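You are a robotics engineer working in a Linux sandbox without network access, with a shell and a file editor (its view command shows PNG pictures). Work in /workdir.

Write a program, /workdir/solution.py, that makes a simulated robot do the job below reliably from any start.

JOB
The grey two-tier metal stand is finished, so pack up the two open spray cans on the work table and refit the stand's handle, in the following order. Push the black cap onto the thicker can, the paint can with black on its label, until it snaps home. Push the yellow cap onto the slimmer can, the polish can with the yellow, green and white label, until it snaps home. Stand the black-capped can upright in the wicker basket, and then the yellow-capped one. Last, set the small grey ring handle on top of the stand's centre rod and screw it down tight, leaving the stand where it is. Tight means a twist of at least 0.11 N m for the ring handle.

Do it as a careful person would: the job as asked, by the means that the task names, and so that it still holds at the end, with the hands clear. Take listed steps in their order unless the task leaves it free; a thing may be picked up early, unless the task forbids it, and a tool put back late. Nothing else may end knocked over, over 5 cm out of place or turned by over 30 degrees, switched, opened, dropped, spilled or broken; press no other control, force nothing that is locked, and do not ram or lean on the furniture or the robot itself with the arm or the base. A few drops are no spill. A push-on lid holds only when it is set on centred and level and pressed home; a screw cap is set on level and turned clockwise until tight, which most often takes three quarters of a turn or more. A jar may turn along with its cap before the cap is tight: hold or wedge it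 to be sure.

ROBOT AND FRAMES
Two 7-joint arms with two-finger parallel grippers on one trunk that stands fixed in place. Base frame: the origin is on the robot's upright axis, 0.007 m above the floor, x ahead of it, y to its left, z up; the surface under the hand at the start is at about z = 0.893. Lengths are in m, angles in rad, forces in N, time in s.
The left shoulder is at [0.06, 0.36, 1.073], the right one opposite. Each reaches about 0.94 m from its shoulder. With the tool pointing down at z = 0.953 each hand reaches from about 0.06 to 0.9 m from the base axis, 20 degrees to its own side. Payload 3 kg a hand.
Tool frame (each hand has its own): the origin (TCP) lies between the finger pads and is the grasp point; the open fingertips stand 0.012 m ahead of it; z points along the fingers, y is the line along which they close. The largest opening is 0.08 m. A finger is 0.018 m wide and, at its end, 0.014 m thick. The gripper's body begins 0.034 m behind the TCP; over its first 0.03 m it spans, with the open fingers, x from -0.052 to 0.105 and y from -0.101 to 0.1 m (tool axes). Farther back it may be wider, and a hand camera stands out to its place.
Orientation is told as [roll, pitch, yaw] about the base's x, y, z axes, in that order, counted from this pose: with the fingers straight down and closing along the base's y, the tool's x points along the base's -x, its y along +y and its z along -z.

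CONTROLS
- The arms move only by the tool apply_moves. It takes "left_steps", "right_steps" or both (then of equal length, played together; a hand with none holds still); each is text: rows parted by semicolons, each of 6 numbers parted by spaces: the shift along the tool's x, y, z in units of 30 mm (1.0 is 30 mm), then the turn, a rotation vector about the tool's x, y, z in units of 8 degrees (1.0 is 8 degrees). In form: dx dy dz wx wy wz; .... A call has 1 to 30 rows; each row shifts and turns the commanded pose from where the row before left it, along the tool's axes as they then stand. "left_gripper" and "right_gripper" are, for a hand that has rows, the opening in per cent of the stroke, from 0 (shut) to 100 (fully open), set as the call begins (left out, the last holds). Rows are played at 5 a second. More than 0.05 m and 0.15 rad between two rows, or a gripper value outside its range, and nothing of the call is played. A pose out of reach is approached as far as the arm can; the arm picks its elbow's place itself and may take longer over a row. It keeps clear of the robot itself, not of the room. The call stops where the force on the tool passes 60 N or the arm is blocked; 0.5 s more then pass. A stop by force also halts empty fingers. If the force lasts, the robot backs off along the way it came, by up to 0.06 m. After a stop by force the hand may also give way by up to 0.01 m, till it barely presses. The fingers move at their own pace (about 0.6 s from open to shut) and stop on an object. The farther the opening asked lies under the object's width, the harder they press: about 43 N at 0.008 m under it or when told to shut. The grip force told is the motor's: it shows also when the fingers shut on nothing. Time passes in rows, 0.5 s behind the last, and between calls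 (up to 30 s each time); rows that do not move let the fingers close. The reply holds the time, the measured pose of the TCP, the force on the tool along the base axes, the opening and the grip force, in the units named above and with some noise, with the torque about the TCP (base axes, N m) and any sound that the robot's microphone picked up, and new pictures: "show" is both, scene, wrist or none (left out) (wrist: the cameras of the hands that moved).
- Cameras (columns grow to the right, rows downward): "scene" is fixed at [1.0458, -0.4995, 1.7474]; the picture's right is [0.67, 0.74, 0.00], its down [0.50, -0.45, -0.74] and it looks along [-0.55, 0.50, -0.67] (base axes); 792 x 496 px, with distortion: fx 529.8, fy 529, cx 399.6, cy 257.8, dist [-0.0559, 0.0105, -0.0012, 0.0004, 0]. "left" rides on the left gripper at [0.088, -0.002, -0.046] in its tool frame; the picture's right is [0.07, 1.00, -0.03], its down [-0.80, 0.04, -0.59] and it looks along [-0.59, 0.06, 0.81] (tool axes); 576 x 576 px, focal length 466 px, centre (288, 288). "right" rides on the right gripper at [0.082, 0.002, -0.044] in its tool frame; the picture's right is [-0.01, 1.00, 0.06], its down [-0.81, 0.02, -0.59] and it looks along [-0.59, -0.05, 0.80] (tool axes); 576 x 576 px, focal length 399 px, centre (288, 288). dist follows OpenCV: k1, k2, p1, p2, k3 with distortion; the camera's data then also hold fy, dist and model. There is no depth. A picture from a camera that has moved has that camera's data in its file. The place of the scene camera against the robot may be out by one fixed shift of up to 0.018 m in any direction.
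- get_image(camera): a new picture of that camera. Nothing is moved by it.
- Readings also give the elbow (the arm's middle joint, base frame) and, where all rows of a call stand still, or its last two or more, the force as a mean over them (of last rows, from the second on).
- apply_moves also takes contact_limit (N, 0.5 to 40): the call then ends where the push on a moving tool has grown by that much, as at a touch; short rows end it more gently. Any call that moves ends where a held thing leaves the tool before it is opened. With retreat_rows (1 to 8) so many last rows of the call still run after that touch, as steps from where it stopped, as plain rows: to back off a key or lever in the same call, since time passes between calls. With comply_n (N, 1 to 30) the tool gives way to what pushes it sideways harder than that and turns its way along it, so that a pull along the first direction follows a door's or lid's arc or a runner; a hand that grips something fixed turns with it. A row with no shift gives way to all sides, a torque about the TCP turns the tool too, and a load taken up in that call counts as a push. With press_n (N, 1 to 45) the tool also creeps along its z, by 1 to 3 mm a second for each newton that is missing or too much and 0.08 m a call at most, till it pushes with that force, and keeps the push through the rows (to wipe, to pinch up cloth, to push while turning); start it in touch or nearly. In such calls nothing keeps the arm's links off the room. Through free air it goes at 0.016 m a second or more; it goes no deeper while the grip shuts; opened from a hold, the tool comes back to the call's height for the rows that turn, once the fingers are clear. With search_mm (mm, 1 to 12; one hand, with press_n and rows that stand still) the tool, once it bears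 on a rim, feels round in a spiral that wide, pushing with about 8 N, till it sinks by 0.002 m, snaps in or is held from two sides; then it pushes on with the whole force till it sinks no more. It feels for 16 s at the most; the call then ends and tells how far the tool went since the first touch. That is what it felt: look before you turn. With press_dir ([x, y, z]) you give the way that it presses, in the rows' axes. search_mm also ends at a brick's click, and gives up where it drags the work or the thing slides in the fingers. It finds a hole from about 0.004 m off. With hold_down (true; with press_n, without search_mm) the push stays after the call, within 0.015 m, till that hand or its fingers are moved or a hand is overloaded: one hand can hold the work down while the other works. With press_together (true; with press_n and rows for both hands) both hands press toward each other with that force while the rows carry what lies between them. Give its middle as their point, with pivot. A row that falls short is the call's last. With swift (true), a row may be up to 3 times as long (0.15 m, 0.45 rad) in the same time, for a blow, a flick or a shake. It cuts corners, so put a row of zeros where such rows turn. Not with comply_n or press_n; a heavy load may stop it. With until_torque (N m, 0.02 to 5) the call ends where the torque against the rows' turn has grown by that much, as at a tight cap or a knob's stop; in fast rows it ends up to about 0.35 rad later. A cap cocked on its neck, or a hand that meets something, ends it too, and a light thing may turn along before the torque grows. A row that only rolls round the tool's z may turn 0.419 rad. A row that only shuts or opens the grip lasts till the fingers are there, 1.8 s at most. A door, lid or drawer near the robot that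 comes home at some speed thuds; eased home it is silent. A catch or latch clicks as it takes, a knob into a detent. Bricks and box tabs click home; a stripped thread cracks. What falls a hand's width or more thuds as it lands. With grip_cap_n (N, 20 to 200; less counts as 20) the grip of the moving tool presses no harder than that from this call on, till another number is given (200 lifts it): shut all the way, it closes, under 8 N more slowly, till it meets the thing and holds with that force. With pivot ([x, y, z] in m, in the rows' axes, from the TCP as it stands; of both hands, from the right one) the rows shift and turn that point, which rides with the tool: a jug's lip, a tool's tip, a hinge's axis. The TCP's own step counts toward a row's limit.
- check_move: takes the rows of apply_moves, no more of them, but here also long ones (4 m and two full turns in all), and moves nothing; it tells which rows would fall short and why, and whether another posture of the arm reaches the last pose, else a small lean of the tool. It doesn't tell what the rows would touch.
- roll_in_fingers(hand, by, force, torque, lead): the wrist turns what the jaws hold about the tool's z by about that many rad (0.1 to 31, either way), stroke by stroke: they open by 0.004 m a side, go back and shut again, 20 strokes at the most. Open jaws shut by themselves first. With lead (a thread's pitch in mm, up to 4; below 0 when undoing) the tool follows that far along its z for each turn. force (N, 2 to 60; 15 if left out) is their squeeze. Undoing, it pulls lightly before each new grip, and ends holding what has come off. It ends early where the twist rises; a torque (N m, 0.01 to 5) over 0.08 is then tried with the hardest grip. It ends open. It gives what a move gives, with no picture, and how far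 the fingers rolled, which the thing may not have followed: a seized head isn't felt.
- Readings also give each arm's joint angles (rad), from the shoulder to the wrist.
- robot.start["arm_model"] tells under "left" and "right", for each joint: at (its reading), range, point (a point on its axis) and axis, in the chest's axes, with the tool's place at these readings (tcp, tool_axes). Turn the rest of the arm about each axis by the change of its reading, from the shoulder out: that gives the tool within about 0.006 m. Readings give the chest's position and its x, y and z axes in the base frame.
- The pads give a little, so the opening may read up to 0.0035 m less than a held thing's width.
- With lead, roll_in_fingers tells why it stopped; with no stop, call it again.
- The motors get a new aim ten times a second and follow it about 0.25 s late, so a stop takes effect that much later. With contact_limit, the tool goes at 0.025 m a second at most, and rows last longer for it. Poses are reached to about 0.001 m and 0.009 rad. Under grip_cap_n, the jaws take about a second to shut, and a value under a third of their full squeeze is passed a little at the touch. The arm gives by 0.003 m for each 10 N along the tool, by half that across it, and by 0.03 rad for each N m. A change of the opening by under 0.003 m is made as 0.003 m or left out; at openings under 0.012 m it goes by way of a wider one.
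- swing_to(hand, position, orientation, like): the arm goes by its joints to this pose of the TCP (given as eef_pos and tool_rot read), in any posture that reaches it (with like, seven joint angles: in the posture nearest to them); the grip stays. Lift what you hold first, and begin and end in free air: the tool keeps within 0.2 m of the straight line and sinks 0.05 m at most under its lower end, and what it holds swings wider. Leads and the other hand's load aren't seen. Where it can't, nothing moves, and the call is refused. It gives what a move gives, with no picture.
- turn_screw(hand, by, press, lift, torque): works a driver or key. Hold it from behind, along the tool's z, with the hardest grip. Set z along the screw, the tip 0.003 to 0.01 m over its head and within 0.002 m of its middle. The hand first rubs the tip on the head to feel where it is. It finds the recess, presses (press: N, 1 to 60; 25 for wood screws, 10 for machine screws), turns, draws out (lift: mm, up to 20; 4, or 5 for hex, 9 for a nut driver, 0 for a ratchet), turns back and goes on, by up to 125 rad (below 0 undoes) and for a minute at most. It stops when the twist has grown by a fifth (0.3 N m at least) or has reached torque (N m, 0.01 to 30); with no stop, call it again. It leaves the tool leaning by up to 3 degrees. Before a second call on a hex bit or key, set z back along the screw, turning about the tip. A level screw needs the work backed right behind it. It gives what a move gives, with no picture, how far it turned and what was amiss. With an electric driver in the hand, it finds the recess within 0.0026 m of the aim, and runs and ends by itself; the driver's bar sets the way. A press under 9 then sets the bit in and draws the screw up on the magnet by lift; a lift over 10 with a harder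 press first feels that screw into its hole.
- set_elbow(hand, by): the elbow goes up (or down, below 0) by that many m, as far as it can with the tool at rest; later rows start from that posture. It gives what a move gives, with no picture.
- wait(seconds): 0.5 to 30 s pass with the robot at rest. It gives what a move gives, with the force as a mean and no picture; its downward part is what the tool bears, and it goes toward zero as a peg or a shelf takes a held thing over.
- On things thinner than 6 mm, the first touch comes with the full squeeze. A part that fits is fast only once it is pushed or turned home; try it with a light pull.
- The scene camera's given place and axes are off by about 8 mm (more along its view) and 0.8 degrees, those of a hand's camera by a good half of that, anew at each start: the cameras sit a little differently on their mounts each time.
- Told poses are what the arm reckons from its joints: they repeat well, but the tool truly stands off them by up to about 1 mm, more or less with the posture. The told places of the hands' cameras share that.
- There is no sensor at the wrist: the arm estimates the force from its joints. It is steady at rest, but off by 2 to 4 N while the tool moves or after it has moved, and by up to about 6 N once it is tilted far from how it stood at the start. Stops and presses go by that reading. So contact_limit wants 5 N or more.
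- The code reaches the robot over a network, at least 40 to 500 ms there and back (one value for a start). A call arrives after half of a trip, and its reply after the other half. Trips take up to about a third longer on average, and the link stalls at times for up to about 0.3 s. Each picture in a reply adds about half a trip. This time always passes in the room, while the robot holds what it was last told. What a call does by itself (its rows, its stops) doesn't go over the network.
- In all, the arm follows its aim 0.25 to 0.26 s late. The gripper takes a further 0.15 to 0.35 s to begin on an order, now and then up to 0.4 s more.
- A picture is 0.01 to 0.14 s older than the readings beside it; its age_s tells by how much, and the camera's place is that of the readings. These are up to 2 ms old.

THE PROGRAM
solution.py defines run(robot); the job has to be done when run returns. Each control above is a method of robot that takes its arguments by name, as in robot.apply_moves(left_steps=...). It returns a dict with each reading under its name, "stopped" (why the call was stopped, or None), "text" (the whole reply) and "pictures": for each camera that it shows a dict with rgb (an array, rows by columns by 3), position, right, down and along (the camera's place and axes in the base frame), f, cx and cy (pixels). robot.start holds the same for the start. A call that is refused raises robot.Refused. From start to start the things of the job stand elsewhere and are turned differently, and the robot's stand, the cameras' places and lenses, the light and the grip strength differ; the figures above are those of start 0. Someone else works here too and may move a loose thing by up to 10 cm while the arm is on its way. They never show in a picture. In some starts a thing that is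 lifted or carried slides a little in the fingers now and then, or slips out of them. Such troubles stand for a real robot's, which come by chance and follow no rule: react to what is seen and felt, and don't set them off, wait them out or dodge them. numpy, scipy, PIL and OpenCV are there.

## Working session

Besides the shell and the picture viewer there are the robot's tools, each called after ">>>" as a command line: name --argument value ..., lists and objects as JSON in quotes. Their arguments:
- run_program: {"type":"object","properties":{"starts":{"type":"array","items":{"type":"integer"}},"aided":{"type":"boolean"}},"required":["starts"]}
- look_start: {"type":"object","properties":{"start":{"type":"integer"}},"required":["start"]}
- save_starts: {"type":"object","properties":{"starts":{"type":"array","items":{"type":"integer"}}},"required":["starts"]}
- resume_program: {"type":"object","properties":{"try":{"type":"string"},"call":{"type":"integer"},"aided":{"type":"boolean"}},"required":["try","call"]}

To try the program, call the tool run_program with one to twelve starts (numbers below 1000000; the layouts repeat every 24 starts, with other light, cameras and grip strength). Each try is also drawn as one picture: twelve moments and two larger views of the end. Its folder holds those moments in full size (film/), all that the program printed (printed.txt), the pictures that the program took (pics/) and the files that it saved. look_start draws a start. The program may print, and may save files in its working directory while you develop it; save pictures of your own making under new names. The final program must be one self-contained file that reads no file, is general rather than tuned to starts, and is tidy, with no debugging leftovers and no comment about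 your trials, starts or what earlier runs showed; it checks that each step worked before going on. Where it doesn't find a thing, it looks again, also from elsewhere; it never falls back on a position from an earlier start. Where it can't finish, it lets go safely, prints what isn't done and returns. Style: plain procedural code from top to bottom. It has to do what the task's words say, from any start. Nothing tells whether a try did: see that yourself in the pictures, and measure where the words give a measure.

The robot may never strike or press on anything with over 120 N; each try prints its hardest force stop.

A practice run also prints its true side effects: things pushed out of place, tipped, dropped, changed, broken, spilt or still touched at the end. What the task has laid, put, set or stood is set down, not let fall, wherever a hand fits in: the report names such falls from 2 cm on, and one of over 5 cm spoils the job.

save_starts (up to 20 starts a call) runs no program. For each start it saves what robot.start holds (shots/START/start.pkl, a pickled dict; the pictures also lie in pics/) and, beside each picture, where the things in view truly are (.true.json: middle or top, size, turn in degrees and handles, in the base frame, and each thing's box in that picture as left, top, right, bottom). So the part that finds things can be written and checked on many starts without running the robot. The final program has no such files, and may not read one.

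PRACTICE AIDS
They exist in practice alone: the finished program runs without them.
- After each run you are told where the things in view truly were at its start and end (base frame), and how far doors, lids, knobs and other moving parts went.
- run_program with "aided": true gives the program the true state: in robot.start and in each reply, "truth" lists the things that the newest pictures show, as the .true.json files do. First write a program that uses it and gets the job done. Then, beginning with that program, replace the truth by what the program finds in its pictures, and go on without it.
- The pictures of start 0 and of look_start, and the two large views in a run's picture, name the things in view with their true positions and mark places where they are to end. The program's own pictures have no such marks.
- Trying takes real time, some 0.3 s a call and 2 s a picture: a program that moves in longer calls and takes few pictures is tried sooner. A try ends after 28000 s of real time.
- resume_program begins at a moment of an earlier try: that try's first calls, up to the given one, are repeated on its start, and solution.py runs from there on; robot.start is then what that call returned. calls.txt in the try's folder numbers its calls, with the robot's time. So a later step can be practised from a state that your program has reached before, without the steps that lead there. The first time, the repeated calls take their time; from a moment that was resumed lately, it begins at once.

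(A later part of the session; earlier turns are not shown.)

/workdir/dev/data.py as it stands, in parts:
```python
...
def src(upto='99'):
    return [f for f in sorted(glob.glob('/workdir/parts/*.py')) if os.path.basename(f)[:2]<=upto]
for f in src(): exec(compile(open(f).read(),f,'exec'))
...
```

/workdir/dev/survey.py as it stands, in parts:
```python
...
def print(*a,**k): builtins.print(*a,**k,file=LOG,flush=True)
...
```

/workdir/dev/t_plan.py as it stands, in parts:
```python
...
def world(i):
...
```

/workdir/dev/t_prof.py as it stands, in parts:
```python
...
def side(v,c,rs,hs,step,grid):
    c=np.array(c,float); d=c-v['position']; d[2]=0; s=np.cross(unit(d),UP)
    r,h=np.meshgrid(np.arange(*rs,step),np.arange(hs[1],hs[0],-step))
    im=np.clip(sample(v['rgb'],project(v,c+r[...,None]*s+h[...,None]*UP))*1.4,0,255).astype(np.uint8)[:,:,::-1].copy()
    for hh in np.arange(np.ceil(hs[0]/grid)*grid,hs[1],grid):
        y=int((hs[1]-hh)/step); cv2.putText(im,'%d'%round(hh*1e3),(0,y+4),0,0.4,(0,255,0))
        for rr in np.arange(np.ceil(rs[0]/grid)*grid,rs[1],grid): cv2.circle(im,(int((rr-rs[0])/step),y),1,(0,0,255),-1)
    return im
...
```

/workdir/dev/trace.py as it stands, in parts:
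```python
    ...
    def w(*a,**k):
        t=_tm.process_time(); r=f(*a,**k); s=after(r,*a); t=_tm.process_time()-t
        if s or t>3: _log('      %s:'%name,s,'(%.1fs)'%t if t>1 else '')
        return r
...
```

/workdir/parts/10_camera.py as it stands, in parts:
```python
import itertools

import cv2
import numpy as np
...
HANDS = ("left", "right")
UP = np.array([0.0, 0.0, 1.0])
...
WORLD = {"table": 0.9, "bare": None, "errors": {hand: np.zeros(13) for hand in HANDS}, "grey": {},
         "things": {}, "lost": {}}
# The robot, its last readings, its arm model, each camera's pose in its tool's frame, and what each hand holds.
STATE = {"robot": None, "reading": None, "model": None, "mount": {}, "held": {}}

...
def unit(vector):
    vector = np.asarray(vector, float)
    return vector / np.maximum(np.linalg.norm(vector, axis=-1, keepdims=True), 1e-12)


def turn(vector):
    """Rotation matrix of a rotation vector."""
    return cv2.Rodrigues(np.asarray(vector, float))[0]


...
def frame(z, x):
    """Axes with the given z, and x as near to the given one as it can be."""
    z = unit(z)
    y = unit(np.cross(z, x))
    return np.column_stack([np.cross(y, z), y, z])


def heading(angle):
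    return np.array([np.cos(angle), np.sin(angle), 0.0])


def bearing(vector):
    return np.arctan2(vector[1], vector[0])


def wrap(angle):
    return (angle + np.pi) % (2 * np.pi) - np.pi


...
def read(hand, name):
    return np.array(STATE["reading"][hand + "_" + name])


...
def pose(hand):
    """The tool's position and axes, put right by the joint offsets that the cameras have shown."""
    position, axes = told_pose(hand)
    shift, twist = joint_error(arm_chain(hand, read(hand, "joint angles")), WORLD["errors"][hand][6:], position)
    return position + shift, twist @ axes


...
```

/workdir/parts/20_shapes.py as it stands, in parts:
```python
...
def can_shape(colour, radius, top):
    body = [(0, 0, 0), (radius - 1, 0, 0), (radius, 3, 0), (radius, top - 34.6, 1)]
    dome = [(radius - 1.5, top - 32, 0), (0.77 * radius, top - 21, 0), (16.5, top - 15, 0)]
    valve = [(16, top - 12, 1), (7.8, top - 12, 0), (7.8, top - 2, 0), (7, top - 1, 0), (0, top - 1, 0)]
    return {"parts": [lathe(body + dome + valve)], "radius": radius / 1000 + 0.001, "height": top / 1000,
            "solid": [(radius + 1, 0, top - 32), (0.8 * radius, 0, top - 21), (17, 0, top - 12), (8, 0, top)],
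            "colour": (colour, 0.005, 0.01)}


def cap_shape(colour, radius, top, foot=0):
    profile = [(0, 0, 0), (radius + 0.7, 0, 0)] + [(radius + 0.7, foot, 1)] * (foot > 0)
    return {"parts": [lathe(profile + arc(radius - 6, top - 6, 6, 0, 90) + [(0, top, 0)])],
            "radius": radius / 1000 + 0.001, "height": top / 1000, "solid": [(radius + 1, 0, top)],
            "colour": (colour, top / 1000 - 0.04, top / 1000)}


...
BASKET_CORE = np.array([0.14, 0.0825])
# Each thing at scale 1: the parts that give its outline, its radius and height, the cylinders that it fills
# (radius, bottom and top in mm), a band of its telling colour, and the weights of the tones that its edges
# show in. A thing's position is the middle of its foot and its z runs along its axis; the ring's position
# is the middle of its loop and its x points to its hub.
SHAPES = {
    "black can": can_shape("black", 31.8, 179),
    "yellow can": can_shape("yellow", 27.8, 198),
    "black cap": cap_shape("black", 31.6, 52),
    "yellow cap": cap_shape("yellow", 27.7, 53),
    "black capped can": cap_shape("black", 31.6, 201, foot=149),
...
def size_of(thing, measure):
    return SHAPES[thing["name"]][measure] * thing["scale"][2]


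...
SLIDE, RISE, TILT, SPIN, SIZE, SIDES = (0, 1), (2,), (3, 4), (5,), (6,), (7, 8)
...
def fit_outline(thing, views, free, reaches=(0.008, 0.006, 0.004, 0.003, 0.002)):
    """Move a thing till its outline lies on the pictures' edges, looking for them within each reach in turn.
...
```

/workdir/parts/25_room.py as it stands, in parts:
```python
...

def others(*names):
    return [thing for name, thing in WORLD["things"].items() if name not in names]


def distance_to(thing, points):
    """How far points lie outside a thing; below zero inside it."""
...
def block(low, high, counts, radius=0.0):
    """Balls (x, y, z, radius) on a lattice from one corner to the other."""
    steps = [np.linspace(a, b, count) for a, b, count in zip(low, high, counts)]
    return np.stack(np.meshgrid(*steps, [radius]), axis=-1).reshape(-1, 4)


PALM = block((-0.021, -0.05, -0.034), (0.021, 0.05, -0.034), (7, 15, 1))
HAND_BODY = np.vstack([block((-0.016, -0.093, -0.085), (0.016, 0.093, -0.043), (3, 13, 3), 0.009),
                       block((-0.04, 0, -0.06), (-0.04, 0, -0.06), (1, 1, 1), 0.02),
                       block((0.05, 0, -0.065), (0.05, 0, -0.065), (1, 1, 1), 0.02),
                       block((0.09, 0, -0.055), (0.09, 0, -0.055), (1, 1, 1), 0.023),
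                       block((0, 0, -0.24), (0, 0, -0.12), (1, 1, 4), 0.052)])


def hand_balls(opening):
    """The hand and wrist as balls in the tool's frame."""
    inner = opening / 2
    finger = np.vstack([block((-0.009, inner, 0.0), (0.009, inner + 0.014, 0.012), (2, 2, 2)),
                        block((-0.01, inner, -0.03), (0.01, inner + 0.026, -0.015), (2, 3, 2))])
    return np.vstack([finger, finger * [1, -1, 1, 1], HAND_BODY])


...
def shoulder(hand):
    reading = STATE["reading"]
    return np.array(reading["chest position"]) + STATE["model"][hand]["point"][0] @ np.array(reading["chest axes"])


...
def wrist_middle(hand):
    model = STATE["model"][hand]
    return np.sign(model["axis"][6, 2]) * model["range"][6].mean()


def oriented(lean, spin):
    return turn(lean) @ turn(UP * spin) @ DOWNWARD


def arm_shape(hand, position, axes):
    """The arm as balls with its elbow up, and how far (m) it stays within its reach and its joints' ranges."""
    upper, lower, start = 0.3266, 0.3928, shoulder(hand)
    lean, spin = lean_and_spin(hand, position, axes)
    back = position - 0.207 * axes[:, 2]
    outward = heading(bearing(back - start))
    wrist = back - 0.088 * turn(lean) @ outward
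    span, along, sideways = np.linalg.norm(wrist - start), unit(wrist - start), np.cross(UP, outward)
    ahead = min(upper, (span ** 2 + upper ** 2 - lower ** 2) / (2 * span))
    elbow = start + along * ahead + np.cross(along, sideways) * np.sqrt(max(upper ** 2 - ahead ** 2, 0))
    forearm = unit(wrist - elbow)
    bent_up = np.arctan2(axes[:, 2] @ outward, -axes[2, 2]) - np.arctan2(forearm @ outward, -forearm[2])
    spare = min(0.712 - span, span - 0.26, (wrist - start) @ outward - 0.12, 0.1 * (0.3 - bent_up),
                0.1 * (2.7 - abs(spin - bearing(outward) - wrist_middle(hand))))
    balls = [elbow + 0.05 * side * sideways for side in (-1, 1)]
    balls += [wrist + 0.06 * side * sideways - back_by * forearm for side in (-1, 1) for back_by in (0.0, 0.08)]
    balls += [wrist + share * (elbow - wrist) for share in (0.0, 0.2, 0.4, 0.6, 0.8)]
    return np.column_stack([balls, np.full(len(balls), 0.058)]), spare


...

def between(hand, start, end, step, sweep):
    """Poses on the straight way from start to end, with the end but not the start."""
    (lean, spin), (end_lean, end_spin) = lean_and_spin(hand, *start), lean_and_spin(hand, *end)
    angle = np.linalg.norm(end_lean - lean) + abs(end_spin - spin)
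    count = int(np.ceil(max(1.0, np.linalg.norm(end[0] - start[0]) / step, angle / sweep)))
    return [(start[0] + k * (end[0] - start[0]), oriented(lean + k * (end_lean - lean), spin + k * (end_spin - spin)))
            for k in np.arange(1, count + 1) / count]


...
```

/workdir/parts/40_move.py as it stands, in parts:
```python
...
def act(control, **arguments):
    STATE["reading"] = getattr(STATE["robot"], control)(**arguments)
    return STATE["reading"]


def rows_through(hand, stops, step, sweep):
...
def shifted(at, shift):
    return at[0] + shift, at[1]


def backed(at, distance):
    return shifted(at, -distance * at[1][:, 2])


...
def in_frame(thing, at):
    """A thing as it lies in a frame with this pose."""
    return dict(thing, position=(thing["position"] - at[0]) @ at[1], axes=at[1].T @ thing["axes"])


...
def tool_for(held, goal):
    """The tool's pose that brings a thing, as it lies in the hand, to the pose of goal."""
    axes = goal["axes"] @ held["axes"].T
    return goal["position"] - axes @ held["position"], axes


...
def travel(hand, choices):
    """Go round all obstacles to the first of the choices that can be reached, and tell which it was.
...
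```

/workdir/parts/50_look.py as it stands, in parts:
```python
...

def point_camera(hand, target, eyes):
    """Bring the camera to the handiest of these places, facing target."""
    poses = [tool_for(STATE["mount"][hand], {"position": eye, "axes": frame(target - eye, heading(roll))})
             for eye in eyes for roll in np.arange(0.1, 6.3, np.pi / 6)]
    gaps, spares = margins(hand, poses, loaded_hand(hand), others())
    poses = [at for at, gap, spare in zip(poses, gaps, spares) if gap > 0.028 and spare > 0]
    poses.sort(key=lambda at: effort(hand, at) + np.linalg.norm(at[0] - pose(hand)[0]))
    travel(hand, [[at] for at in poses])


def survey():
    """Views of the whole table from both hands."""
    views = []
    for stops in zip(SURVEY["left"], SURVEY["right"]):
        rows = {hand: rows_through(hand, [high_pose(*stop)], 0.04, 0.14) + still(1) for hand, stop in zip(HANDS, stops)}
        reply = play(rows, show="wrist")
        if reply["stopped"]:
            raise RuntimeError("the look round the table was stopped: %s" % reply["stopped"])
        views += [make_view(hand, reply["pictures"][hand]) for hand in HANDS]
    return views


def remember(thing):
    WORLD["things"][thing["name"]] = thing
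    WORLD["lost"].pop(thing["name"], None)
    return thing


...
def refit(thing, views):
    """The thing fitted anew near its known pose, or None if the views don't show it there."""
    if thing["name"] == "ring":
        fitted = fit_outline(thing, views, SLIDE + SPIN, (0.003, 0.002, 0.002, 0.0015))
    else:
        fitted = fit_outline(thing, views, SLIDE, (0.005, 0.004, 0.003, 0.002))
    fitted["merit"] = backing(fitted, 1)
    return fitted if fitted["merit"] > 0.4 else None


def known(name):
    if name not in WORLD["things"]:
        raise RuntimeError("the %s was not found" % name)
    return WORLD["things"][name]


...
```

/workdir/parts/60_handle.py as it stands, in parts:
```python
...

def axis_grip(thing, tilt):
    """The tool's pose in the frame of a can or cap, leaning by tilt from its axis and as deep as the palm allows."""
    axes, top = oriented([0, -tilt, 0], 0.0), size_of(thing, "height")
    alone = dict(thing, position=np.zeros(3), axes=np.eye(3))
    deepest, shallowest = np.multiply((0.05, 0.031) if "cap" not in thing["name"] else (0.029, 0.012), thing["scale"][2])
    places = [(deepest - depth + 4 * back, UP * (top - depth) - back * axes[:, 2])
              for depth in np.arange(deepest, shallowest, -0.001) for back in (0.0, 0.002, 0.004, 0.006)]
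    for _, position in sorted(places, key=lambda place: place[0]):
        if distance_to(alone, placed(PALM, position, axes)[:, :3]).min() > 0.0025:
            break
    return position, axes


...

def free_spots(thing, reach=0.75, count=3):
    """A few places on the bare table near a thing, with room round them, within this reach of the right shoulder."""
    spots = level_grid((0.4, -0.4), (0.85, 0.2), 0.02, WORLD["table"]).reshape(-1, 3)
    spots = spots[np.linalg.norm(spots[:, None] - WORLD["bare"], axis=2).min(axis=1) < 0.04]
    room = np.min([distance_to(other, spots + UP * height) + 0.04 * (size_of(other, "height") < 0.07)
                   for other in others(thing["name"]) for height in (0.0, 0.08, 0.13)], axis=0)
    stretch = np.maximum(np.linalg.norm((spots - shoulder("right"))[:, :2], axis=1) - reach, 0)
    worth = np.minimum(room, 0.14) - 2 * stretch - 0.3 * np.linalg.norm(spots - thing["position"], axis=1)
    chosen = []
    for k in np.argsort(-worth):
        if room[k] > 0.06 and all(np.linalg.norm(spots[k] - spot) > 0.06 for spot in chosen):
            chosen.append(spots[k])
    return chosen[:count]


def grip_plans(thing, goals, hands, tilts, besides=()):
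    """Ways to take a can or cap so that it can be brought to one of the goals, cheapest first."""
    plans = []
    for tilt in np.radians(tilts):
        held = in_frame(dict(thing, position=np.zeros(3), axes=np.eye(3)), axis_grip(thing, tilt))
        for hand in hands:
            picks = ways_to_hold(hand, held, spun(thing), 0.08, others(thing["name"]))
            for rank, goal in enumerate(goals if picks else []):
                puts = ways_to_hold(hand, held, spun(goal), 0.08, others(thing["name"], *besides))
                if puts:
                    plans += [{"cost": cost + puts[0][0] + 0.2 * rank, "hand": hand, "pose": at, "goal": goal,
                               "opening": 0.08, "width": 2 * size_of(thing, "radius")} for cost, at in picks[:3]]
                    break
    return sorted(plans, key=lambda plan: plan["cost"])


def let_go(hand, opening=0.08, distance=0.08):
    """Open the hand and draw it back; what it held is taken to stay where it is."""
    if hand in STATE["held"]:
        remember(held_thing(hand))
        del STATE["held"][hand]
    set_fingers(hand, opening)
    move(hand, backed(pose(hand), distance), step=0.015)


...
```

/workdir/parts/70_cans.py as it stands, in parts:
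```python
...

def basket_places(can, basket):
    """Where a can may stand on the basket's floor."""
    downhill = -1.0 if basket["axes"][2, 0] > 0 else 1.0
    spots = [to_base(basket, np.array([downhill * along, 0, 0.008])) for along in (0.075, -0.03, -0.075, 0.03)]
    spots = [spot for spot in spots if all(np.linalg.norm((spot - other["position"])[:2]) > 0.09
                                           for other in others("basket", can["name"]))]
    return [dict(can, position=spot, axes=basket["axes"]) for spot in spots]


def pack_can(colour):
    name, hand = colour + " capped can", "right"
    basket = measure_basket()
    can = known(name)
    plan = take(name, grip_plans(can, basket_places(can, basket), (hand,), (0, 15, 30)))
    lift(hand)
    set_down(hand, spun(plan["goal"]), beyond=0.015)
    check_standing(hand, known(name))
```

View /workdir/tmp/a.png

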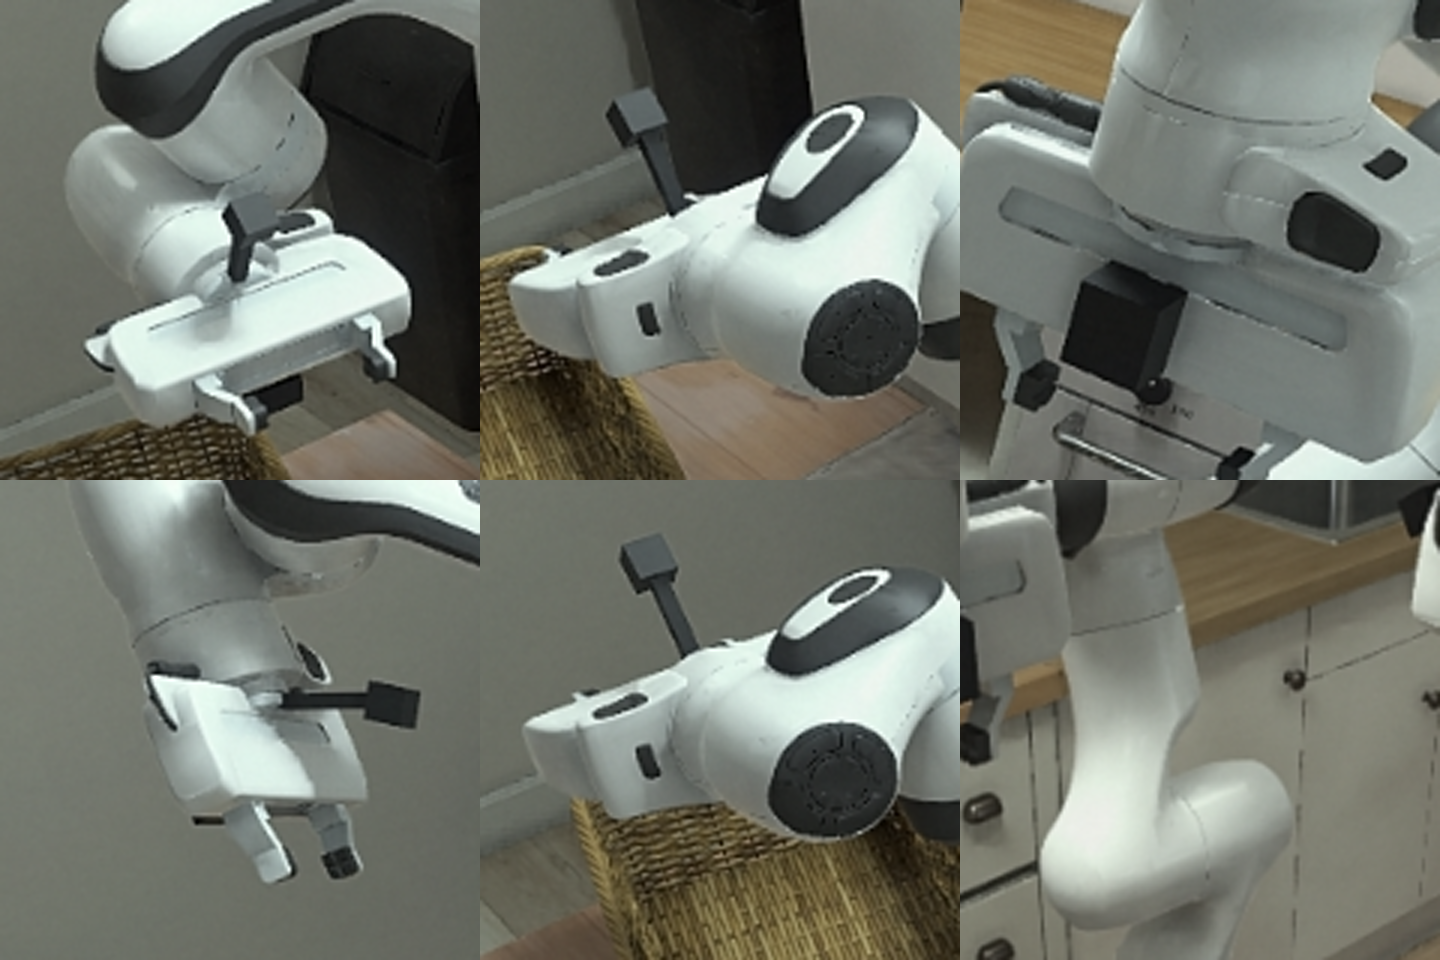

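```bash
cd /workdir && python3 - <<'EOF'
import re
p='parts/25_room.py'; s=open(p).read()
a=s.index('HAND_BODY = '); b=s.index('def hand_balls')
s=s[:a]+'''HAND_BODY = np.vstack([block((-0.016, -0.093, -0.085), (0.016, 0.093, -0.043), (3, 13, 3), 0.009),
                       [(-0.04, 0, -0.055, 0.02), (0.05, 0, -0.07, 0.018), (0.09, 0, -0.055, 0.023)],
                       block((0, -0.068, -0.12), (0, 0.068, -0.12), (1, 2, 1), 0.027),
                       block((0, 0, -0.245), (0, 0, -0.12), (1, 1, 6), 0.047)])


'''+s[b:]
a=s.index('def arm_shape'); b=s.index('def between')
s=s[:a]+'''def dot(a, b):
    return np.sum(a * b, axis=-1, keepdims=True)


def angle_about(axis, start, end):
    return np.arctan2(dot(np.cross(start, end), axis), dot(start, end))[..., 0]


def arm_shape(hand, poses):
    """The arm with its elbow up, for each pose of the tool.

    Gives its links as balls, the twist, bend and spin of its wrist, and how far (m) it stays within its reach.
    """
    upper, lower, start = 0.3266, 0.3928, shoulder(hand)
    positions, axes = map(np.array, zip(*poses))
    along = axes[..., 2]
    back = positions - 0.207 * along
    outward = unit((back - start) * [1, 1, 0])
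    crank = usual = outward - (along - UP) * dot(outward, along) / (1.000001 - along[:, 2:])
    for _ in range(3):
        wrist = back - 0.088 * crank
        span, line = np.linalg.norm(wrist - start, axis=1, keepdims=True), unit(wrist - start)
        over = unit(UP - line * line[:, 2:])
        dip = np.arccos(np.clip((span ** 2 + lower ** 2 - upper ** 2) / (2 * span * lower), -1, 1))
        forearm = line * np.cos(dip + 0.212) - over * np.sin(dip + 0.212)
        across = forearm - dot(forearm, along) * along
        crank = unit(across + usual * np.maximum(0.7 - np.sqrt(dot(across, across)), 0))
    elbow = wrist - lower * (line * np.cos(dip) - over * np.sin(dip))
    sideways, hinge = np.cross(over, line), np.cross(crank, along)
    twist, bend = angle_about(forearm, sideways, hinge), angle_about(hinge, forearm, along)
    spin = wrap(angle_about(-along, crank, -axes[..., 0]) - wrist_middle(hand))
    spare = np.min([0.712 - span[:, 0], span[:, 0] - 0.26, dot(wrist - start, outward)[:, 0] - 0.12,
                    (2.4 - abs(twist)) / 10, (1.6 - abs(bend - 1.3)) / 10, (2.7 - abs(spin)) / 10], axis=0)
    middles = [elbow - 0.05 * sideways, elbow + 0.05 * sideways, wrist + 0.04 * crank]
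    middles += [wrist + aside * hinge - behind * forearm for aside, behind in
                ((0, 0), (0.04, 0), (0.075, 0), (0.065, 0.07), (0.05, 0.14), (0.01, 0.2), (0, 0.26), (0, 0.32))]
    balls = np.dstack([np.stack(middles, axis=1), np.full((len(poses), len(middles)), 0.058)])
    return balls, (twist, bend, spin), spare


def effort(hand, poses):
    """How awkward each pose is for the arm, and how far the hand has to spin for it."""
    _, (twist, bend, spin), spare = arm_shape(hand, [*poses, pose(hand)])
    lean = np.arccos(np.clip([-axes[2, 2] for _, axes in poses], -1, 1))
    strain = 0.25 * abs(twist) + np.maximum(abs(bend - 1.6) - 0.7, 0) + 0.03 * spin ** 2
    return 0.25 * lean + (strain + 0.05 * abs(spin - spin[-1]) + 15 * np.maximum(0.03 - spare, 0))[:-1]


def placed(balls, poses):
    """Balls in the tool's frame as they lie in the base frame, for each pose of the tool."""
    positions, axes = map(np.array, zip(*poses))
    return np.dstack([positions[:, None] + balls[:, :3] @ axes.transpose(0, 2, 1),
                      np.tile(balls[:, 3], (len(poses), 1))])


def margins(hand, poses, balls, things, other_arm=True):
    """For each pose of a hand, the gap between it and all around it, and its spare reach.

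    balls are the hand and its load in the tool's frame. Fingertips and loads may come down to the table.
    The table beyond the stand is taken to be full of tall things.
    """
    arms, _, spare = arm_shape(hand, poses)
    both = np.hstack([placed(balls, poses), arms])
    points, radii = both[..., :3], both[..., 3]
    above = points[..., 2] - WORLD["table"]
    gaps = [np.where(radii > 0, above, 0.03 + 8 * above)] + [distance_to(thing, points) for thing in things]
    if "stand" in WORLD["things"]:
        beyond = max(0.6, WORLD["things"]["stand"]["position"][1] + 0.16)
        gaps.append(np.maximum(np.maximum(beyond - points[..., 1], 0.3 - points[..., 0]), above - 0.55))
    gap = (np.min(gaps, axis=0) - radii).min(axis=1)
    if other_arm:
        resting, few = [pose(other(hand))], both[:, ::-2]
        arm = np.hstack([placed(HAND_BODY[::-2], resting), arm_shape(other(hand), resting)[0]])[0]
        apart = np.linalg.norm(few[:, :, None, :3] - arm[:, :3], axis=-1) - few[:, :, None, 3] - arm[:, 3]
        gap = np.minimum(gap, apart.min(axis=(1, 2)) - 0.02)
    return gap, spare


'''+s[b:]
s=s.replace('''def others(*names):''','''def other(hand):
    return HANDS[hand == "left"]


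def all_but(*names):''')
open(p,'w').write(s)
import glob
for p in glob.glob('parts/*.py'):
    s=open(p).read(); s=re.sub(r'\bothers\(','all_but(',s); open(p,'w').write(s)
EOF
grep -n "\bother\b" parts/*.py
```

```text
parts/20_shapes.py:136:    one, middle, other = (sample(view["tones"], line + k * sideways) * weights for k in (-1, 0, 1))
parts/20_shapes.py:137:    across = np.linalg.norm(np.gradient((one + middle + other) / 3, 0.5, axis=1), axis=2)
parts/20_shapes.py:139:    edge = (across - np.linalg.norm(one - other, axis=2) / 3) * ndimage.minimum_filter1d(inside, 7, axis=1)
parts/25_room.py:3:def other(hand):
parts/25_room.py:29:    """Balls (x, y, z, radius) on a lattice from one corner to the other."""
parts/25_room.py:150:        resting, few = [pose(other(hand))], both[:, ::-2]
parts/25_room.py:151:        arm = np.hstack([placed(HAND_BODY[::-2], resting), arm_shape(other(hand), resting)[0]])[0]
parts/30_find.py:112:    return all(distance_to(other, middle)[0] > 0.005 for other in all_but(thing["name"]))
parts/60_handle.py:38:    room = np.min([distance_to(other, spots + UP * height) + 0.04 * (size_of(other, "height") < 0.07)
parts/60_handle.py:39:                   for other in all_but(thing["name"]) for height in (0.0, 0.08, 0.13)], axis=0)
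parts/70_cans.py:67:    spots = [spot for spot in spots if all(np.linalg.norm((spot - other["position"])[:2]) > 0.09
parts/70_cans.py:68:                                           for other in all_but("basket", can["name"]))]
```

```bash
cd /workdir && python3 - <<'EOF'
import re,glob
def sub(p,a,b,n=1):
    s=open(p).read(); assert a in s,(p,a); open(p,'w').write(s.replace(a,b) if n==0 else s.replace(a,b,n))
def cut(p,a,b,new):
    s=open(p).read(); i=s.index(a); j=s.index(b,i+1) if b else len(s); open(p,'w').write(s[:i]+new+s[j:])
p='parts/25_room.py'; sub(p,'other(hand)','other_hand(hand)',0)
p='parts/10_camera.py'
sub(p,'''# The robot, its last readings, its arm model, each camera's pose in its tool's frame, and what each hand holds.
STATE = {"robot": None, "reading": None, "model": None, "mount": {}, "held": {}}''','''# The robot, its last readings, its arm model, each camera's pose in its tool's frame, what each hand holds,
# and the sounds heard so far.
STATE = {"robot": None, "reading": None, "model": None, "mount": {}, "held": {}, "heard": []}''')
sub(p,'import itertools\n','import itertools\nimport re\n')
p='parts/40_move.py'
sub(p,'''(**arguments)
''','''(**arguments)
    for sounds in re.findall("heard:(.*)", STATE["reading"]["text"]):
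        STATE["heard"] += re.findall(r"\\w+", sounds)
''')
p='parts/20_shapes.py'
sub(p,'''"colour": (colour, 0.005, 0.01)}''','''"colour": (colour, 0.005, 0.01), "grip": (0.09, (top - 31) / 1000)}''')
sub(p,'''"colour": (colour, top / 1000 - 0.04, top / 1000)}''','''"colour": (colour, top / 1000 - 0.04, top / 1000),
            "grip": (0.09, (foot - 13) / 1000) if foot else (0.012, (top - 12) / 1000)}''')
sub(p,'''# (radius, bottom and top in mm), a band of its telling colour, and the weights of the tones that its edges
# show in. A thing's position is the middle of its foot and its z runs along its axis; the ring's position
# is the middle of its loop and its x points to its hub.''','''# (radius, bottom and top in mm), a band of its telling colour, the band that it may be held by, and the weights
# of the tones that its edges show in. A thing's position is the middle of its foot and its z runs along its
# axis; the ring's position is the middle of its loop and its x points to its hub.''')
p='parts/50_look.py'
cut(p,'def effort','def point_camera','')
cut(p,'    poses = [at for at, gap, spare in zip(poses, gaps, spares) if gap > 0.028','def survey','''    costs = effort(hand, poses) + [np.linalg.norm(at[0] - pose(hand)[0]) for at in poses]
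    travel(hand, [[poses[k]] for k in np.argsort(costs) if gaps[k] > 0.035 and spares[k] > 0.005])


def watch(hand, target, distances=(0.3, 0.38, 0.46, 0.56), slopes=(0.35, 0.6)):
    """Bring the camera of the other hand to where it sees target from the side."""
    towards = bearing(shoulder(other_hand(hand)) - target)
    point_camera(other_hand(hand), target, [target + away * unit(heading(towards + angle) + slope * UP)
                                            for angle in (-0.5, -0.25, 0.0, 0.25, 0.5)
                                            for away in distances for slope in slopes])


''')
cut(p,'    if thing["name"] == "ring":\n        fitted','    fitted["merit"]','''    reaches = (0.003, 0.002, 0.002, 0.0015) if thing["name"] == "ring" else (0.005, 0.004, 0.003, 0.002)
    fitted = fit_outline(thing, views, SLIDE + SPIN, reaches)
''')
p='parts/60_handle.py'
cut(p,'def axis_grip','def free_spots','''def axis_grip(thing, tilt, share):
    """How a can or cap lies in a hand that leans by tilt from its axis, or None if the palm is in the way.

    The fingers hold it as near to this share of its height as they can.
    """
    axes, alone = oriented([0, -tilt, 0], 0.0), dict(thing, position=np.zeros(3), axes=np.eye(3))
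    heights = np.linspace(*SHAPES[thing["name"]]["grip"], 40) * thing["scale"][2]
    costs, poses = zip(*[(abs(height - share * size_of(thing, "height")) + 4 * back, backed((UP * height, axes), back))
                         for height in heights for back in np.arange(0, 0.0065, 0.001)])
    clear = distance_to(alone, placed(PALM, poses)[..., :3]).min(axis=1) > 0.002
    return in_frame(alone, poses[np.argmin(np.where(clear, costs, np.inf))]) if clear.any() else None


def spun(thing, count=24):
    """A round thing in the poses that look the same."""
    return [dict(thing, axes=thing["axes"] @ turn(UP * 2 * np.pi * k / count)) for k in range(count)]


def ways_to_hold(hand, held, places, opening, things):
    """Costs and poses, cheapest first, in which the open hand fits round a thing at any of these places."""
    poses = [tool_for(held, place) for place in places]
    poses = [at for at, spare in zip(poses, arm_shape(hand, poses)[2]) if at[1][2, 2] < 0.1 and spare > 0]
    if not poses:
        return []
    near = [step for at in poses for step in (at, backed(at, 0.04), backed(at, 0.08), shifted(at, UP * 0.03))]
    gaps, spares = np.reshape(margins(hand, near, hand_balls(opening), things, False), (2, -1, 4)).min(axis=2)
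    costs = effort(hand, poses) + 60 * np.maximum(0.025 - gaps, 0) + 15 * np.maximum(0.02 - spares, 0)
    return [(costs[k], poses[k]) for k in np.argsort(costs) if gaps[k] > 0.005 and spares[k] > 0]


''')
cut(p,'def grip_plans','def let_go','''def grip_plans(thing, goals, hands, tilts, share=0.5, besides=()):
    """Ways to take a can or cap so that it can be brought to one of the goals, cheapest first."""
    plans = []
    for tilt, hand in itertools.product(np.radians(tilts), hands):
        held = axis_grip(thing, tilt, share)
        picks = ways_to_hold(hand, held, spun(thing), 0.08, all_but(thing["name"])) if held else []
        puts = [(way[0] + goal.get("cost", 0.0), rank) for rank, goal in enumerate(goals if picks else [])
                for way in ways_to_hold(hand, held, spun(goal), 0.08, all_but(thing["name"], *besides))[:1]]
        for later, rank in sorted(puts)[:1]:
            plans += [{"cost": cost + later, "hand": hand, "pose": at, "goal": goals[rank], "opening": 0.08,
                       "width": 2 * size_of(thing, "radius")} for cost, at in picks[:4]]
    return sorted(plans, key=lambda plan: plan["cost"])


''')
p='parts/70_cans.py'
cut(p,'def basket_places','def pack_can','''def basket_places(can):
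    """Where a can may stand on the basket's floor; the middle line and the lower side are liked best."""
    basket, places = known("basket"), []
    free = BASKET_CORE * basket["scale"][:2] - size_of(can, "radius")
    for along, across in itertools.product((-0.9, -0.7, -0.5, 0.5, 0.7, 0.9), (-0.8, -0.4, 0.0, 0.4, 0.8)):
        offset = basket["axes"] @ np.append(free * [along, across], 0.008)
        if all(distance_to(thing, basket["position"] + offset + UP * 0.05) > size_of(can, "radius") + 0.03
               for thing in all_but("basket", can["name"])):
            places.append(dict(can, position=basket["position"] + offset, axes=basket["axes"],
                               cost=0.2 * abs(across) + 0.5 * abs(abs(along) - 0.7) + 30 * offset[2]))
    return places


''')
EOF
cd dev && cat > t_pack.py <<'EOF'
from t_plan import *
for i in eval(sys.argv[1]):
    T=world(i); s='%2d '%i; t=time.time(); TH=WORLD['things']
    for c in('black','yellow'):
        del TH[c+' cap']; remember(dict(TH.pop(c+' can'),name=c+' capped can'))
    for c in('black','yellow'):
        can=TH[c+' capped can']; best=[]
        for tilt in(-70,-75,-80,-85,-90):
            held=axis_grip(can,np.radians(tilt),1)
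            if held:
                for g in basket_places(can):
                    best+=[(w[0]+g['cost'],tilt,w[1],g) for w in ways_to_hold('right',held,spun(g),0.08,all_but(can['name']))[:1]]
                break
        if not best: s+=' | NONE'; continue
        cst,tilt,at,g=min(best,key=lambda b:b[0])
        picks=ways_to_hold('right',held,spun(can),0.08,all_but(can['name']))
        s+=' | c%.1f t%d az%4.0f gap%3.0f'%(cst,tilt,np.degrees(bearing(at[1][:,2])),1e3*margins('right',[at],hand_balls(0.08),all_but(can['name']),False)[0][0])+str(np.round(np.ravel(arm_shape('right',[at])[1]),1))+str(np.round((g['position']-TH['basket']['position'])[:2],2))
        s+=' pick '+('%.1f az%.0f'%(picks[0][0],np.degrees(bearing(picks[0][1][1][:,2]))) if picks else '--')
        remember(g)
    print(s,'%.1fs'%(time.time()-t),flush=True)
EOF
python3 t_pack.py STARTS
```

```text
 0  | NONE | c1.2 t-75 az 153 gap 18[ 0.5  2.3 -1.3][-0.08 -0.  ] pick 0.8 az105 0.4s
 1  | NONE | NONE 0.3s
 2  | NONE | c1.5 t-75 az  93 gap 11[ 1.   1.8 -1.7][0.01 0.09] pick 0.9 az-30 0.3s
 3  | NONE | c1.6 t-75 az 160 gap 11[ 0.3  2.3 -1.1][-0.08  0.01] pick 0.8 az-45 0.4s
 4  | NONE | c1.9 t-70 az-134 gap  5[-0.5  2.1 -0.3][-0.08 -0.  ] pick 1.2 az-0 0.4s
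 5  | NONE | c1.6 t-75 az  79 gap 10[ 1.1  1.6 -1.8][-0.    0.07] pick 0.8 az75 0.3s
 6  | NONE | c1.6 t-75 az 141 gap 11[ 0.6  2.3 -1.4][-0.07 -0.01] pick 0.8 az105 0.4s
 7  | NONE | c1.5 t-70 az-175 gap 10[ 0.   2.3 -0.8][-0.08 -0.01] pick 0.7 az120 0.4s
 8  | NONE | c1.8 t-75 az 104 gap  6[ 1.   1.9 -1.7][-0.02  0.08] pick -- 0.3s
 9  | NONE | c1.8 t-70 az  89 gap  6[ 1.1  1.6 -1.9][0.03 0.08] pick 2.1 az75 0.3s
10  | NONE | c1.2 t-75 az-114 gap 19[-0.9  2.1  0. ][-0.07 -0.01] pick 2.1 az-0 0.3s
11  | NONE | c1.5 t-75 az  77 gap 12[ 1.2  1.5 -1.9][0.02 0.08] pick -- 0.3s
36  | NONE | c1.7 t-75 az  89 gap  8[ 1.   1.8 -1.7][0.02 0.07] pick 0.8 az105 0.4s
37  | NONE | c1.7 t-70 az  93 gap  8[ 0.9  1.8 -1.8][0.02 0.07] pick 0.8 az90 0.3s
38  | NONE | c1.8 t-75 az  86 gap  7[ 1.   1.9 -1.7][0.01 0.07] pick 0.8 az75 0.3s
39  | NONE | c1.7 t-75 az 179 gap  8[ 0.   2.4 -0.8][-0.08  0.  ] pick 0.8 az75 0.4s
40  | NONE | NONE 0.4s
41  | NONE | c1.9 t-70 az 147 gap  6[ 0.4  2.2 -1.2][-0.08  0.  ] pick -- 0.4s
42  | NONE | c1.5 t-75 az  95 gap 10[ 0.9  1.9 -1.6][-0.01  0.08] pick 0.9 az60 0.4s
43  | NONE | c1.8 t-75 az 166 gap  7[ 0.3  2.3 -1.1][-0.08 -0.  ] pick 0.7 az-60 0.4s
44  | NONE | c1.2 t-75 az 154 gap 18[ 0.4  2.3 -1.2][-0.08 -0.01] pick 0.7 az-75 0.4s
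45  | NONE | c1.7 t-70 az 175 gap  6[-0.1  2.3 -0.7][-0.08  0.01] pick 0.9 az-45 0.4s
46  | NONE | c1.8 t-75 az-154 gap  7[-0.4  2.3 -0.4][-0.08  0.01] pick 0.8 az-45 0.4s
47  | NONE | c1.2 t-70 az  94 gap 16[ 1.   1.7 -1.8][0.02 0.07] pick 0.8 az105 0.3s
```

```bash
cd /workdir/dev && cat > t_pack2.py <<'EOF'
from t_plan import *
for i in eval(sys.argv[1]):
    T=world(i); s='%2d '%i; t=time.time(); TH=WORLD['things']
    for c in('black','yellow'):
        del TH[c+' cap']; remember(dict(TH.pop(c+' can'),name=c+' capped can'))
    can=TH['black capped can']; B=TH['basket']
    for tilt in np.arange(-66,-91,-2):
        held=axis_grip(can,np.radians(tilt),1)
        if held: break
    s+='t%d h%.0f depth %.0f (true %.0f) floor %s/%s'%(tilt,1e3*(-held['position']@held['axes'])[2],122*B['scale'][2],1e3*T['basket']['size'][2] if 'basket' in T else 0,np.round(2*BASKET_CORE*B['scale'][:2],3),T['floor']['size'])
    for lean in (0,0.07,0.14):
        best=[]
        for g in basket_places(can):
            P=[tool_for(held,dict(q,axes=q['axes']@turn([0,lean,0]),position=q['position']+UP*lean*0.032)) for q in spun(g)]
            P=[p for p,sp in zip(P,arm_shape('right',P)[2]) if sp>0.005]
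            if not P: continue
            gp=margins('right',P,hand_balls(0.08),all_but(can['name']),False)[0]; best.append((gp.max(),P[gp.argmax()],g))
        gp,at,g=max(best,key=lambda b:b[0])
        bl=np.hstack([placed(hand_balls(0.08),[at]),arm_shape('right',[at])[0]])[0]; dd=distance_to(B,bl[:,:3])-bl[:,3]; k=dd.argmin()
        s+=' | t%.0f gap%3.0f az%4.0f'%(np.degrees(np.arccos(-at[1][2,2])),gp*1e3,np.degrees(bearing(at[1][:,2])))+str(np.round(1e3*(bl[k,:3]-at[0])@at[1]).astype(int))
    print(s,flush=True)
EOF
python3 t_pack2.py STARTS
```

```text
 0 t-80 h140 depth 115 (true 121) floor [0.278 0.162]/[0.302, 0.187] | t81 gap  5 az -72[-40   0 -55] | t84 gap  4 az-177[   0    0 -120] | t88 gap -2 az -27[-40   0 -55]
 1 t-80 h140 depth 129 (true 0) floor [0.3   0.178]/[0.324, 0.205] | t75 gap -5 az  30[   0    0 -120] | t79 gap -9 az  31[   0    0 -120] | t93 gap-11 az-104[-16  77 -43]
 2 t-82 h143 depth 118 (true 141) floor [0.298 0.186]/[0.316, 0.206] | t86 gap  5 az-130[-40   0 -55] | t90 gap -1 az-131[   0    0 -120] | t96 gap -5 az-101[   0    0 -120]
 3 t-76 h134 depth 119 (true 126) floor [0.286 0.155]/[0.309, 0.18] | t75 gap  4 az  54[-40   0 -55] | t81 gap  1 az -36[   0    0 -120] | t86 gap -3 az -96[-40   0 -55]
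 4 t-78 h136 depth 125 (true 133) floor [0.286 0.167]/[0.309, 0.189] | t78 gap -2 az 151[   0    0 -120] | t82 gap -7 az 151[   0    0 -120] | t86 gap-10 az -59[   0    0 -120]
 5 t-74 h129 depth 124 (true 0) floor [0.267 0.181]/[0.285, 0.207] | t77 gap  1 az -43[   0    0 -120] | t82 gap -5 az -57[   0    0 -120] | t86 gap-10 az -57[   0    0 -120]
 6 t-84 h147 depth 125 (true 133) floor [0.263 0.155]/[0.287, 0.178] | t85 gap -1 az -84[   0    0 -120] | t89 gap -7 az -69[-40   0 -55] | t93 gap -6 az -54[-40   0 -55]
 7 t-80 h139 depth 122 (true 129) floor [0.279 0.158]/[0.303, 0.179] | t81 gap  1 az-131[   0    0 -120] | t85 gap -4 az -26[   0    0 -120] | t87 gap -7 az  94[   0    0 -120]
 8 t-74 h129 depth 127 (true 131) floor [0.303 0.182]/[0.326, 0.204] | t69 gap -3 az 104[   0    0 -120] | t82 gap -8 az -48[   0    0 -120] | t77 gap-13 az 103[   0    0 -120]
 9 t-78 h138 depth 126 (true 132) floor [0.286 0.178]/[0.309, 0.203] | t80 gap -2 az -64[   0    0 -120] | t87 gap -7 az-108[-40   0 -55] | t85 gap-10 az -33[-40   0 -55]
10 t-82 h144 depth 116 (true 121) floor [0.268 0.156]/[0.29, 0.179] | t82 gap  5 az-129[-40   0 -55] | t86 gap  3 az  36[   0    0 -120] | t90 gap  1 az -84[   0    0 -120]
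11 t-76 h132 depth 116 (true 122) floor [0.286 0.18 ]/[0.31, 0.202] | t78 gap  4 az -61[-40   0 -55] | t82 gap  2 az -60[   0    0 -120] | t78 gap -4 az  46[   0    0 -120]
36 t-76 h131 depth 123 (true 127) floor [0.268 0.171]/[0.287, 0.194] | t73 gap -0 az 104[   0    0 -120] | t85 gap -5 az-122[   0    0 -120] | t79 gap-10 az  43[-16  62 -43]
37 t-84 h147 depth 124 (true 128) floor [0.267 0.176]/[0.289, 0.198] | t89 gap -1 az -89[   0    0 -120] | t82 gap -3 az  61[   0    0 -120] | t86 gap -8 az  46[   0    0 -120]
38 t-78 h136 depth 126 (true 130) floor [0.265 0.176]/[0.287, 0.2] | t74 gap -2 az 117[   0    0 -120] | t77 gap -7 az  71[   0    0 -120] | t91 gap -9 az-124[-16  62 -43]
39 t-78 h136 depth 130 (true 140) floor [0.277 0.161]/[0.298, 0.182] | t77 gap -7 az-151[   0    0 -120] | t82 gap-10 az 104[-16 -62 -64] | t87 gap-15 az -61[-16  46 -43]
40 t-78 h134 depth 133 (true 140) floor [0.263 0.162]/[0.285, 0.186] | t78 gap-11 az 173[   0    0 -120] | t82 gap-13 az -97[-40   0 -55] | t86 gap-16 az  83[-40   0 -55]
41 t-82 h145 depth 125 (true 131) floor [0.285 0.157]/[0.309, 0.18] | t82 gap -1 az 177[   0    0 -120] | t86 gap -6 az 162[   0    0 -120] | t91 gap -7 az -63[-40   0 -55]
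42 t-76 h132 depth 117 (true 122) floor [0.293 0.172]/[0.318, 0.197] | t71 gap  4 az  49[-40   0 -55] | t75 gap  1 az  79[   0    0 -120] | t79 gap -5 az  95[   0    0 -120]
43 t-78 h138 depth 124 (true 130) floor [0.279 0.168]/[0.301, 0.191] | t78 gap  0 az 166[   0    0 -120] | t82 gap -5 az-179[   0    0 -120] | t86 gap -9 az 120[   0    0 -120]
44 t-80 h141 depth 115 (true 123) floor [0.298 0.171]/[0.322, 0.191] | t81 gap  5 az -86[-40   0 -55] | t85 gap  4 az -26[   0    0 -120] | t87 gap -3 az  64[   0    0 -120]
45 t-78 h136 depth 120 (true 129) floor [0.277 0.168]/[0.298, 0.189] | t78 gap  4 az 145[-40   0 -55] | t83 gap -2 az  26[   0    0 -120] | t86 gap -6 az -64[   0    0 -120]
46 t-74 h128 depth 124 (true 130) floor [0.28  0.163]/[0.303, 0.187] | t74 gap -1 az-169[   0    0 -120] | t78 gap -6 az 146[   0    0 -120] | t82 gap-11 az -34[   0    0 -120]
47 t-82 h142 depth 114 (true 121) floor [0.263 0.173]/[0.282, 0.194] | t77 gap  5 az  77[-40   0 -55] | t89 gap  2 az -73[   0    0 -120] | t93 gap -3 az -73[-40   0 -55]
```

```bash
cd /workdir/dev && cat > t_dbg.py <<'EOF'
from t_plan import *
T=world(40); TH=WORLD['things']
for c in('black','yellow'):
    del TH[c+' cap']; remember(dict(TH.pop(c+' can'),name=c+' capped can'))
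can=TH['black capped can']; B=TH['basket']
held=axis_grip(can,np.radians(-78),1); print(held)
for g in basket_places(can)[2::5]:
    for q in spun(g,4):
        at=tool_for(held,q)
        bl=np.hstack([placed(hand_balls(0.08),[at]),arm_shape('right',[at])[0]])[0]; dd=distance_to(B,bl[:,:3])-bl[:,3]; k=dd.argmin()
        print(at[0],at[1][:,2],'%.0f'%(dd[k]*1e3),np.round(1e3*(bl[k,:3]-at[0])@at[1]),arm_shape('right',[at])[2])
EOF
python3 t_dbg.py
```

```text
{'name': 'black capped can', 'position': array([-0.1303,  0.    ,  0.0337]), 'scale': array([0.9793, 0.9793, 0.9793]), 'axes': array([[-0.2079,  0.    ,  0.9781],
       [ 0.    ,  1.    ,  0.    ],
       [-0.9781,  0.    , -0.2079]]), 'support': array([0.5681, 0.829 , 0.824 , 0.5867, 0.5163, 0.5519], dtype=float32), 'merit': np.float32(0.74656636)}
[ 0.6829 -0.4084  1.0453] [ 0.9701 -0.1167 -0.2128] -11 [  -0.   -0. -120.] [-0.064]
[ 0.688  -0.4149  1.0453] [ 0.1139  0.9698 -0.2156] -23 [  -0.    0. -120.] [0.1028]
[ 0.6945 -0.4098  1.0452] [-0.9726  0.1137 -0.203 ] -26 [-40.   0. -55.] [-0.1153]
[ 0.6894 -0.4032  1.0452] [-0.1164 -0.9728 -0.2002] -23 [  -0.   -0. -120.] [0.1043]
[ 0.6631 -0.406   1.0454] [ 0.9701 -0.1167 -0.2128] -11 [  -0.   -0. -120.] [-0.0641]
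[ 0.6682 -0.4125  1.0454] [ 0.1139  0.9698 -0.2156] -23 [  -0.    0. -120.] [0.1057]
[ 0.6747 -0.4074  1.0453] [-0.9726  0.1137 -0.203 ] -11 [   0.    0. -120.] [-0.0955]
[ 0.6696 -0.4009  1.0453] [-0.1164 -0.9728 -0.2002] -23 [  -0.   -0. -120.] [0.1149]
[ 0.6432 -0.4037  1.0455] [ 0.9701 -0.1167 -0.2128] -11 [  -0.   -0. -120.] [-0.0641]
[ 0.6484 -0.4102  1.0455] [ 0.1139  0.9698 -0.2156] -23 [  -0.    0. -120.] [0.1084]
[ 0.6549 -0.4051  1.0454] [-0.9726  0.1137 -0.203 ] -23 [   0.    0. -120.] [-0.0757]
[ 0.6498 -0.3985  1.0454] [-0.1164 -0.9728 -0.2002] -23 [  -0.   -0. -120.] [0.1151]
[ 0.5442 -0.3919  1.046 ] [ 0.9701 -0.1167 -0.2128] -23 [  -0.   -0. -120.] [-0.0637]
[ 0.5493 -0.3984  1.046 ] [ 0.1139  0.9698 -0.2156] -23 [  -0.    0. -120.] [0.1195]
[ 0.5558 -0.3933  1.0459] [-0.9726  0.1137 -0.203 ] -11 [   0.    0. -120.] [0.023]
[ 0.5507 -0.3868  1.0459] [-0.1164 -0.9728 -0.2002] -23 [  -0.   -0. -120.] [0.1149]
[ 0.5243 -0.3896  1.0461] [ 0.9701 -0.1167 -0.2128] -11 [  -0.   -0. -120.] [-0.0638]
[ 0.5295 -0.3961  1.0461] [ 0.1139  0.9698 -0.2156] -23 [  -0.    0. -120.] [0.1213]
[ 0.536 -0.391  1.046] [-0.9726  0.1137 -0.203 ] -11 [   0.    0. -120.] [0.0364]
[ 0.5309 -0.3844  1.046 ] [-0.1164 -0.9728 -0.2002] -23 [  -0.   -0. -120.] [0.1146]
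[ 0.5045 -0.3872  1.0462] [ 0.9701 -0.1167 -0.2128] -26 [-40.   0. -55.] [-0.0642]
[ 0.5097 -0.3937  1.0462] [ 0.1139  0.9698 -0.2156] -23 [  -0.   -0. -120.] [0.1225]
[ 0.5162 -0.3886  1.0461] [-0.9726  0.1137 -0.203 ] -11 [   0.    0. -120.] [0.0421]
[ 0.5111 -0.3821  1.0461] [-0.1164 -0.9728 -0.2002] -23 [  -0.   -0. -120.] [0.1141]
```

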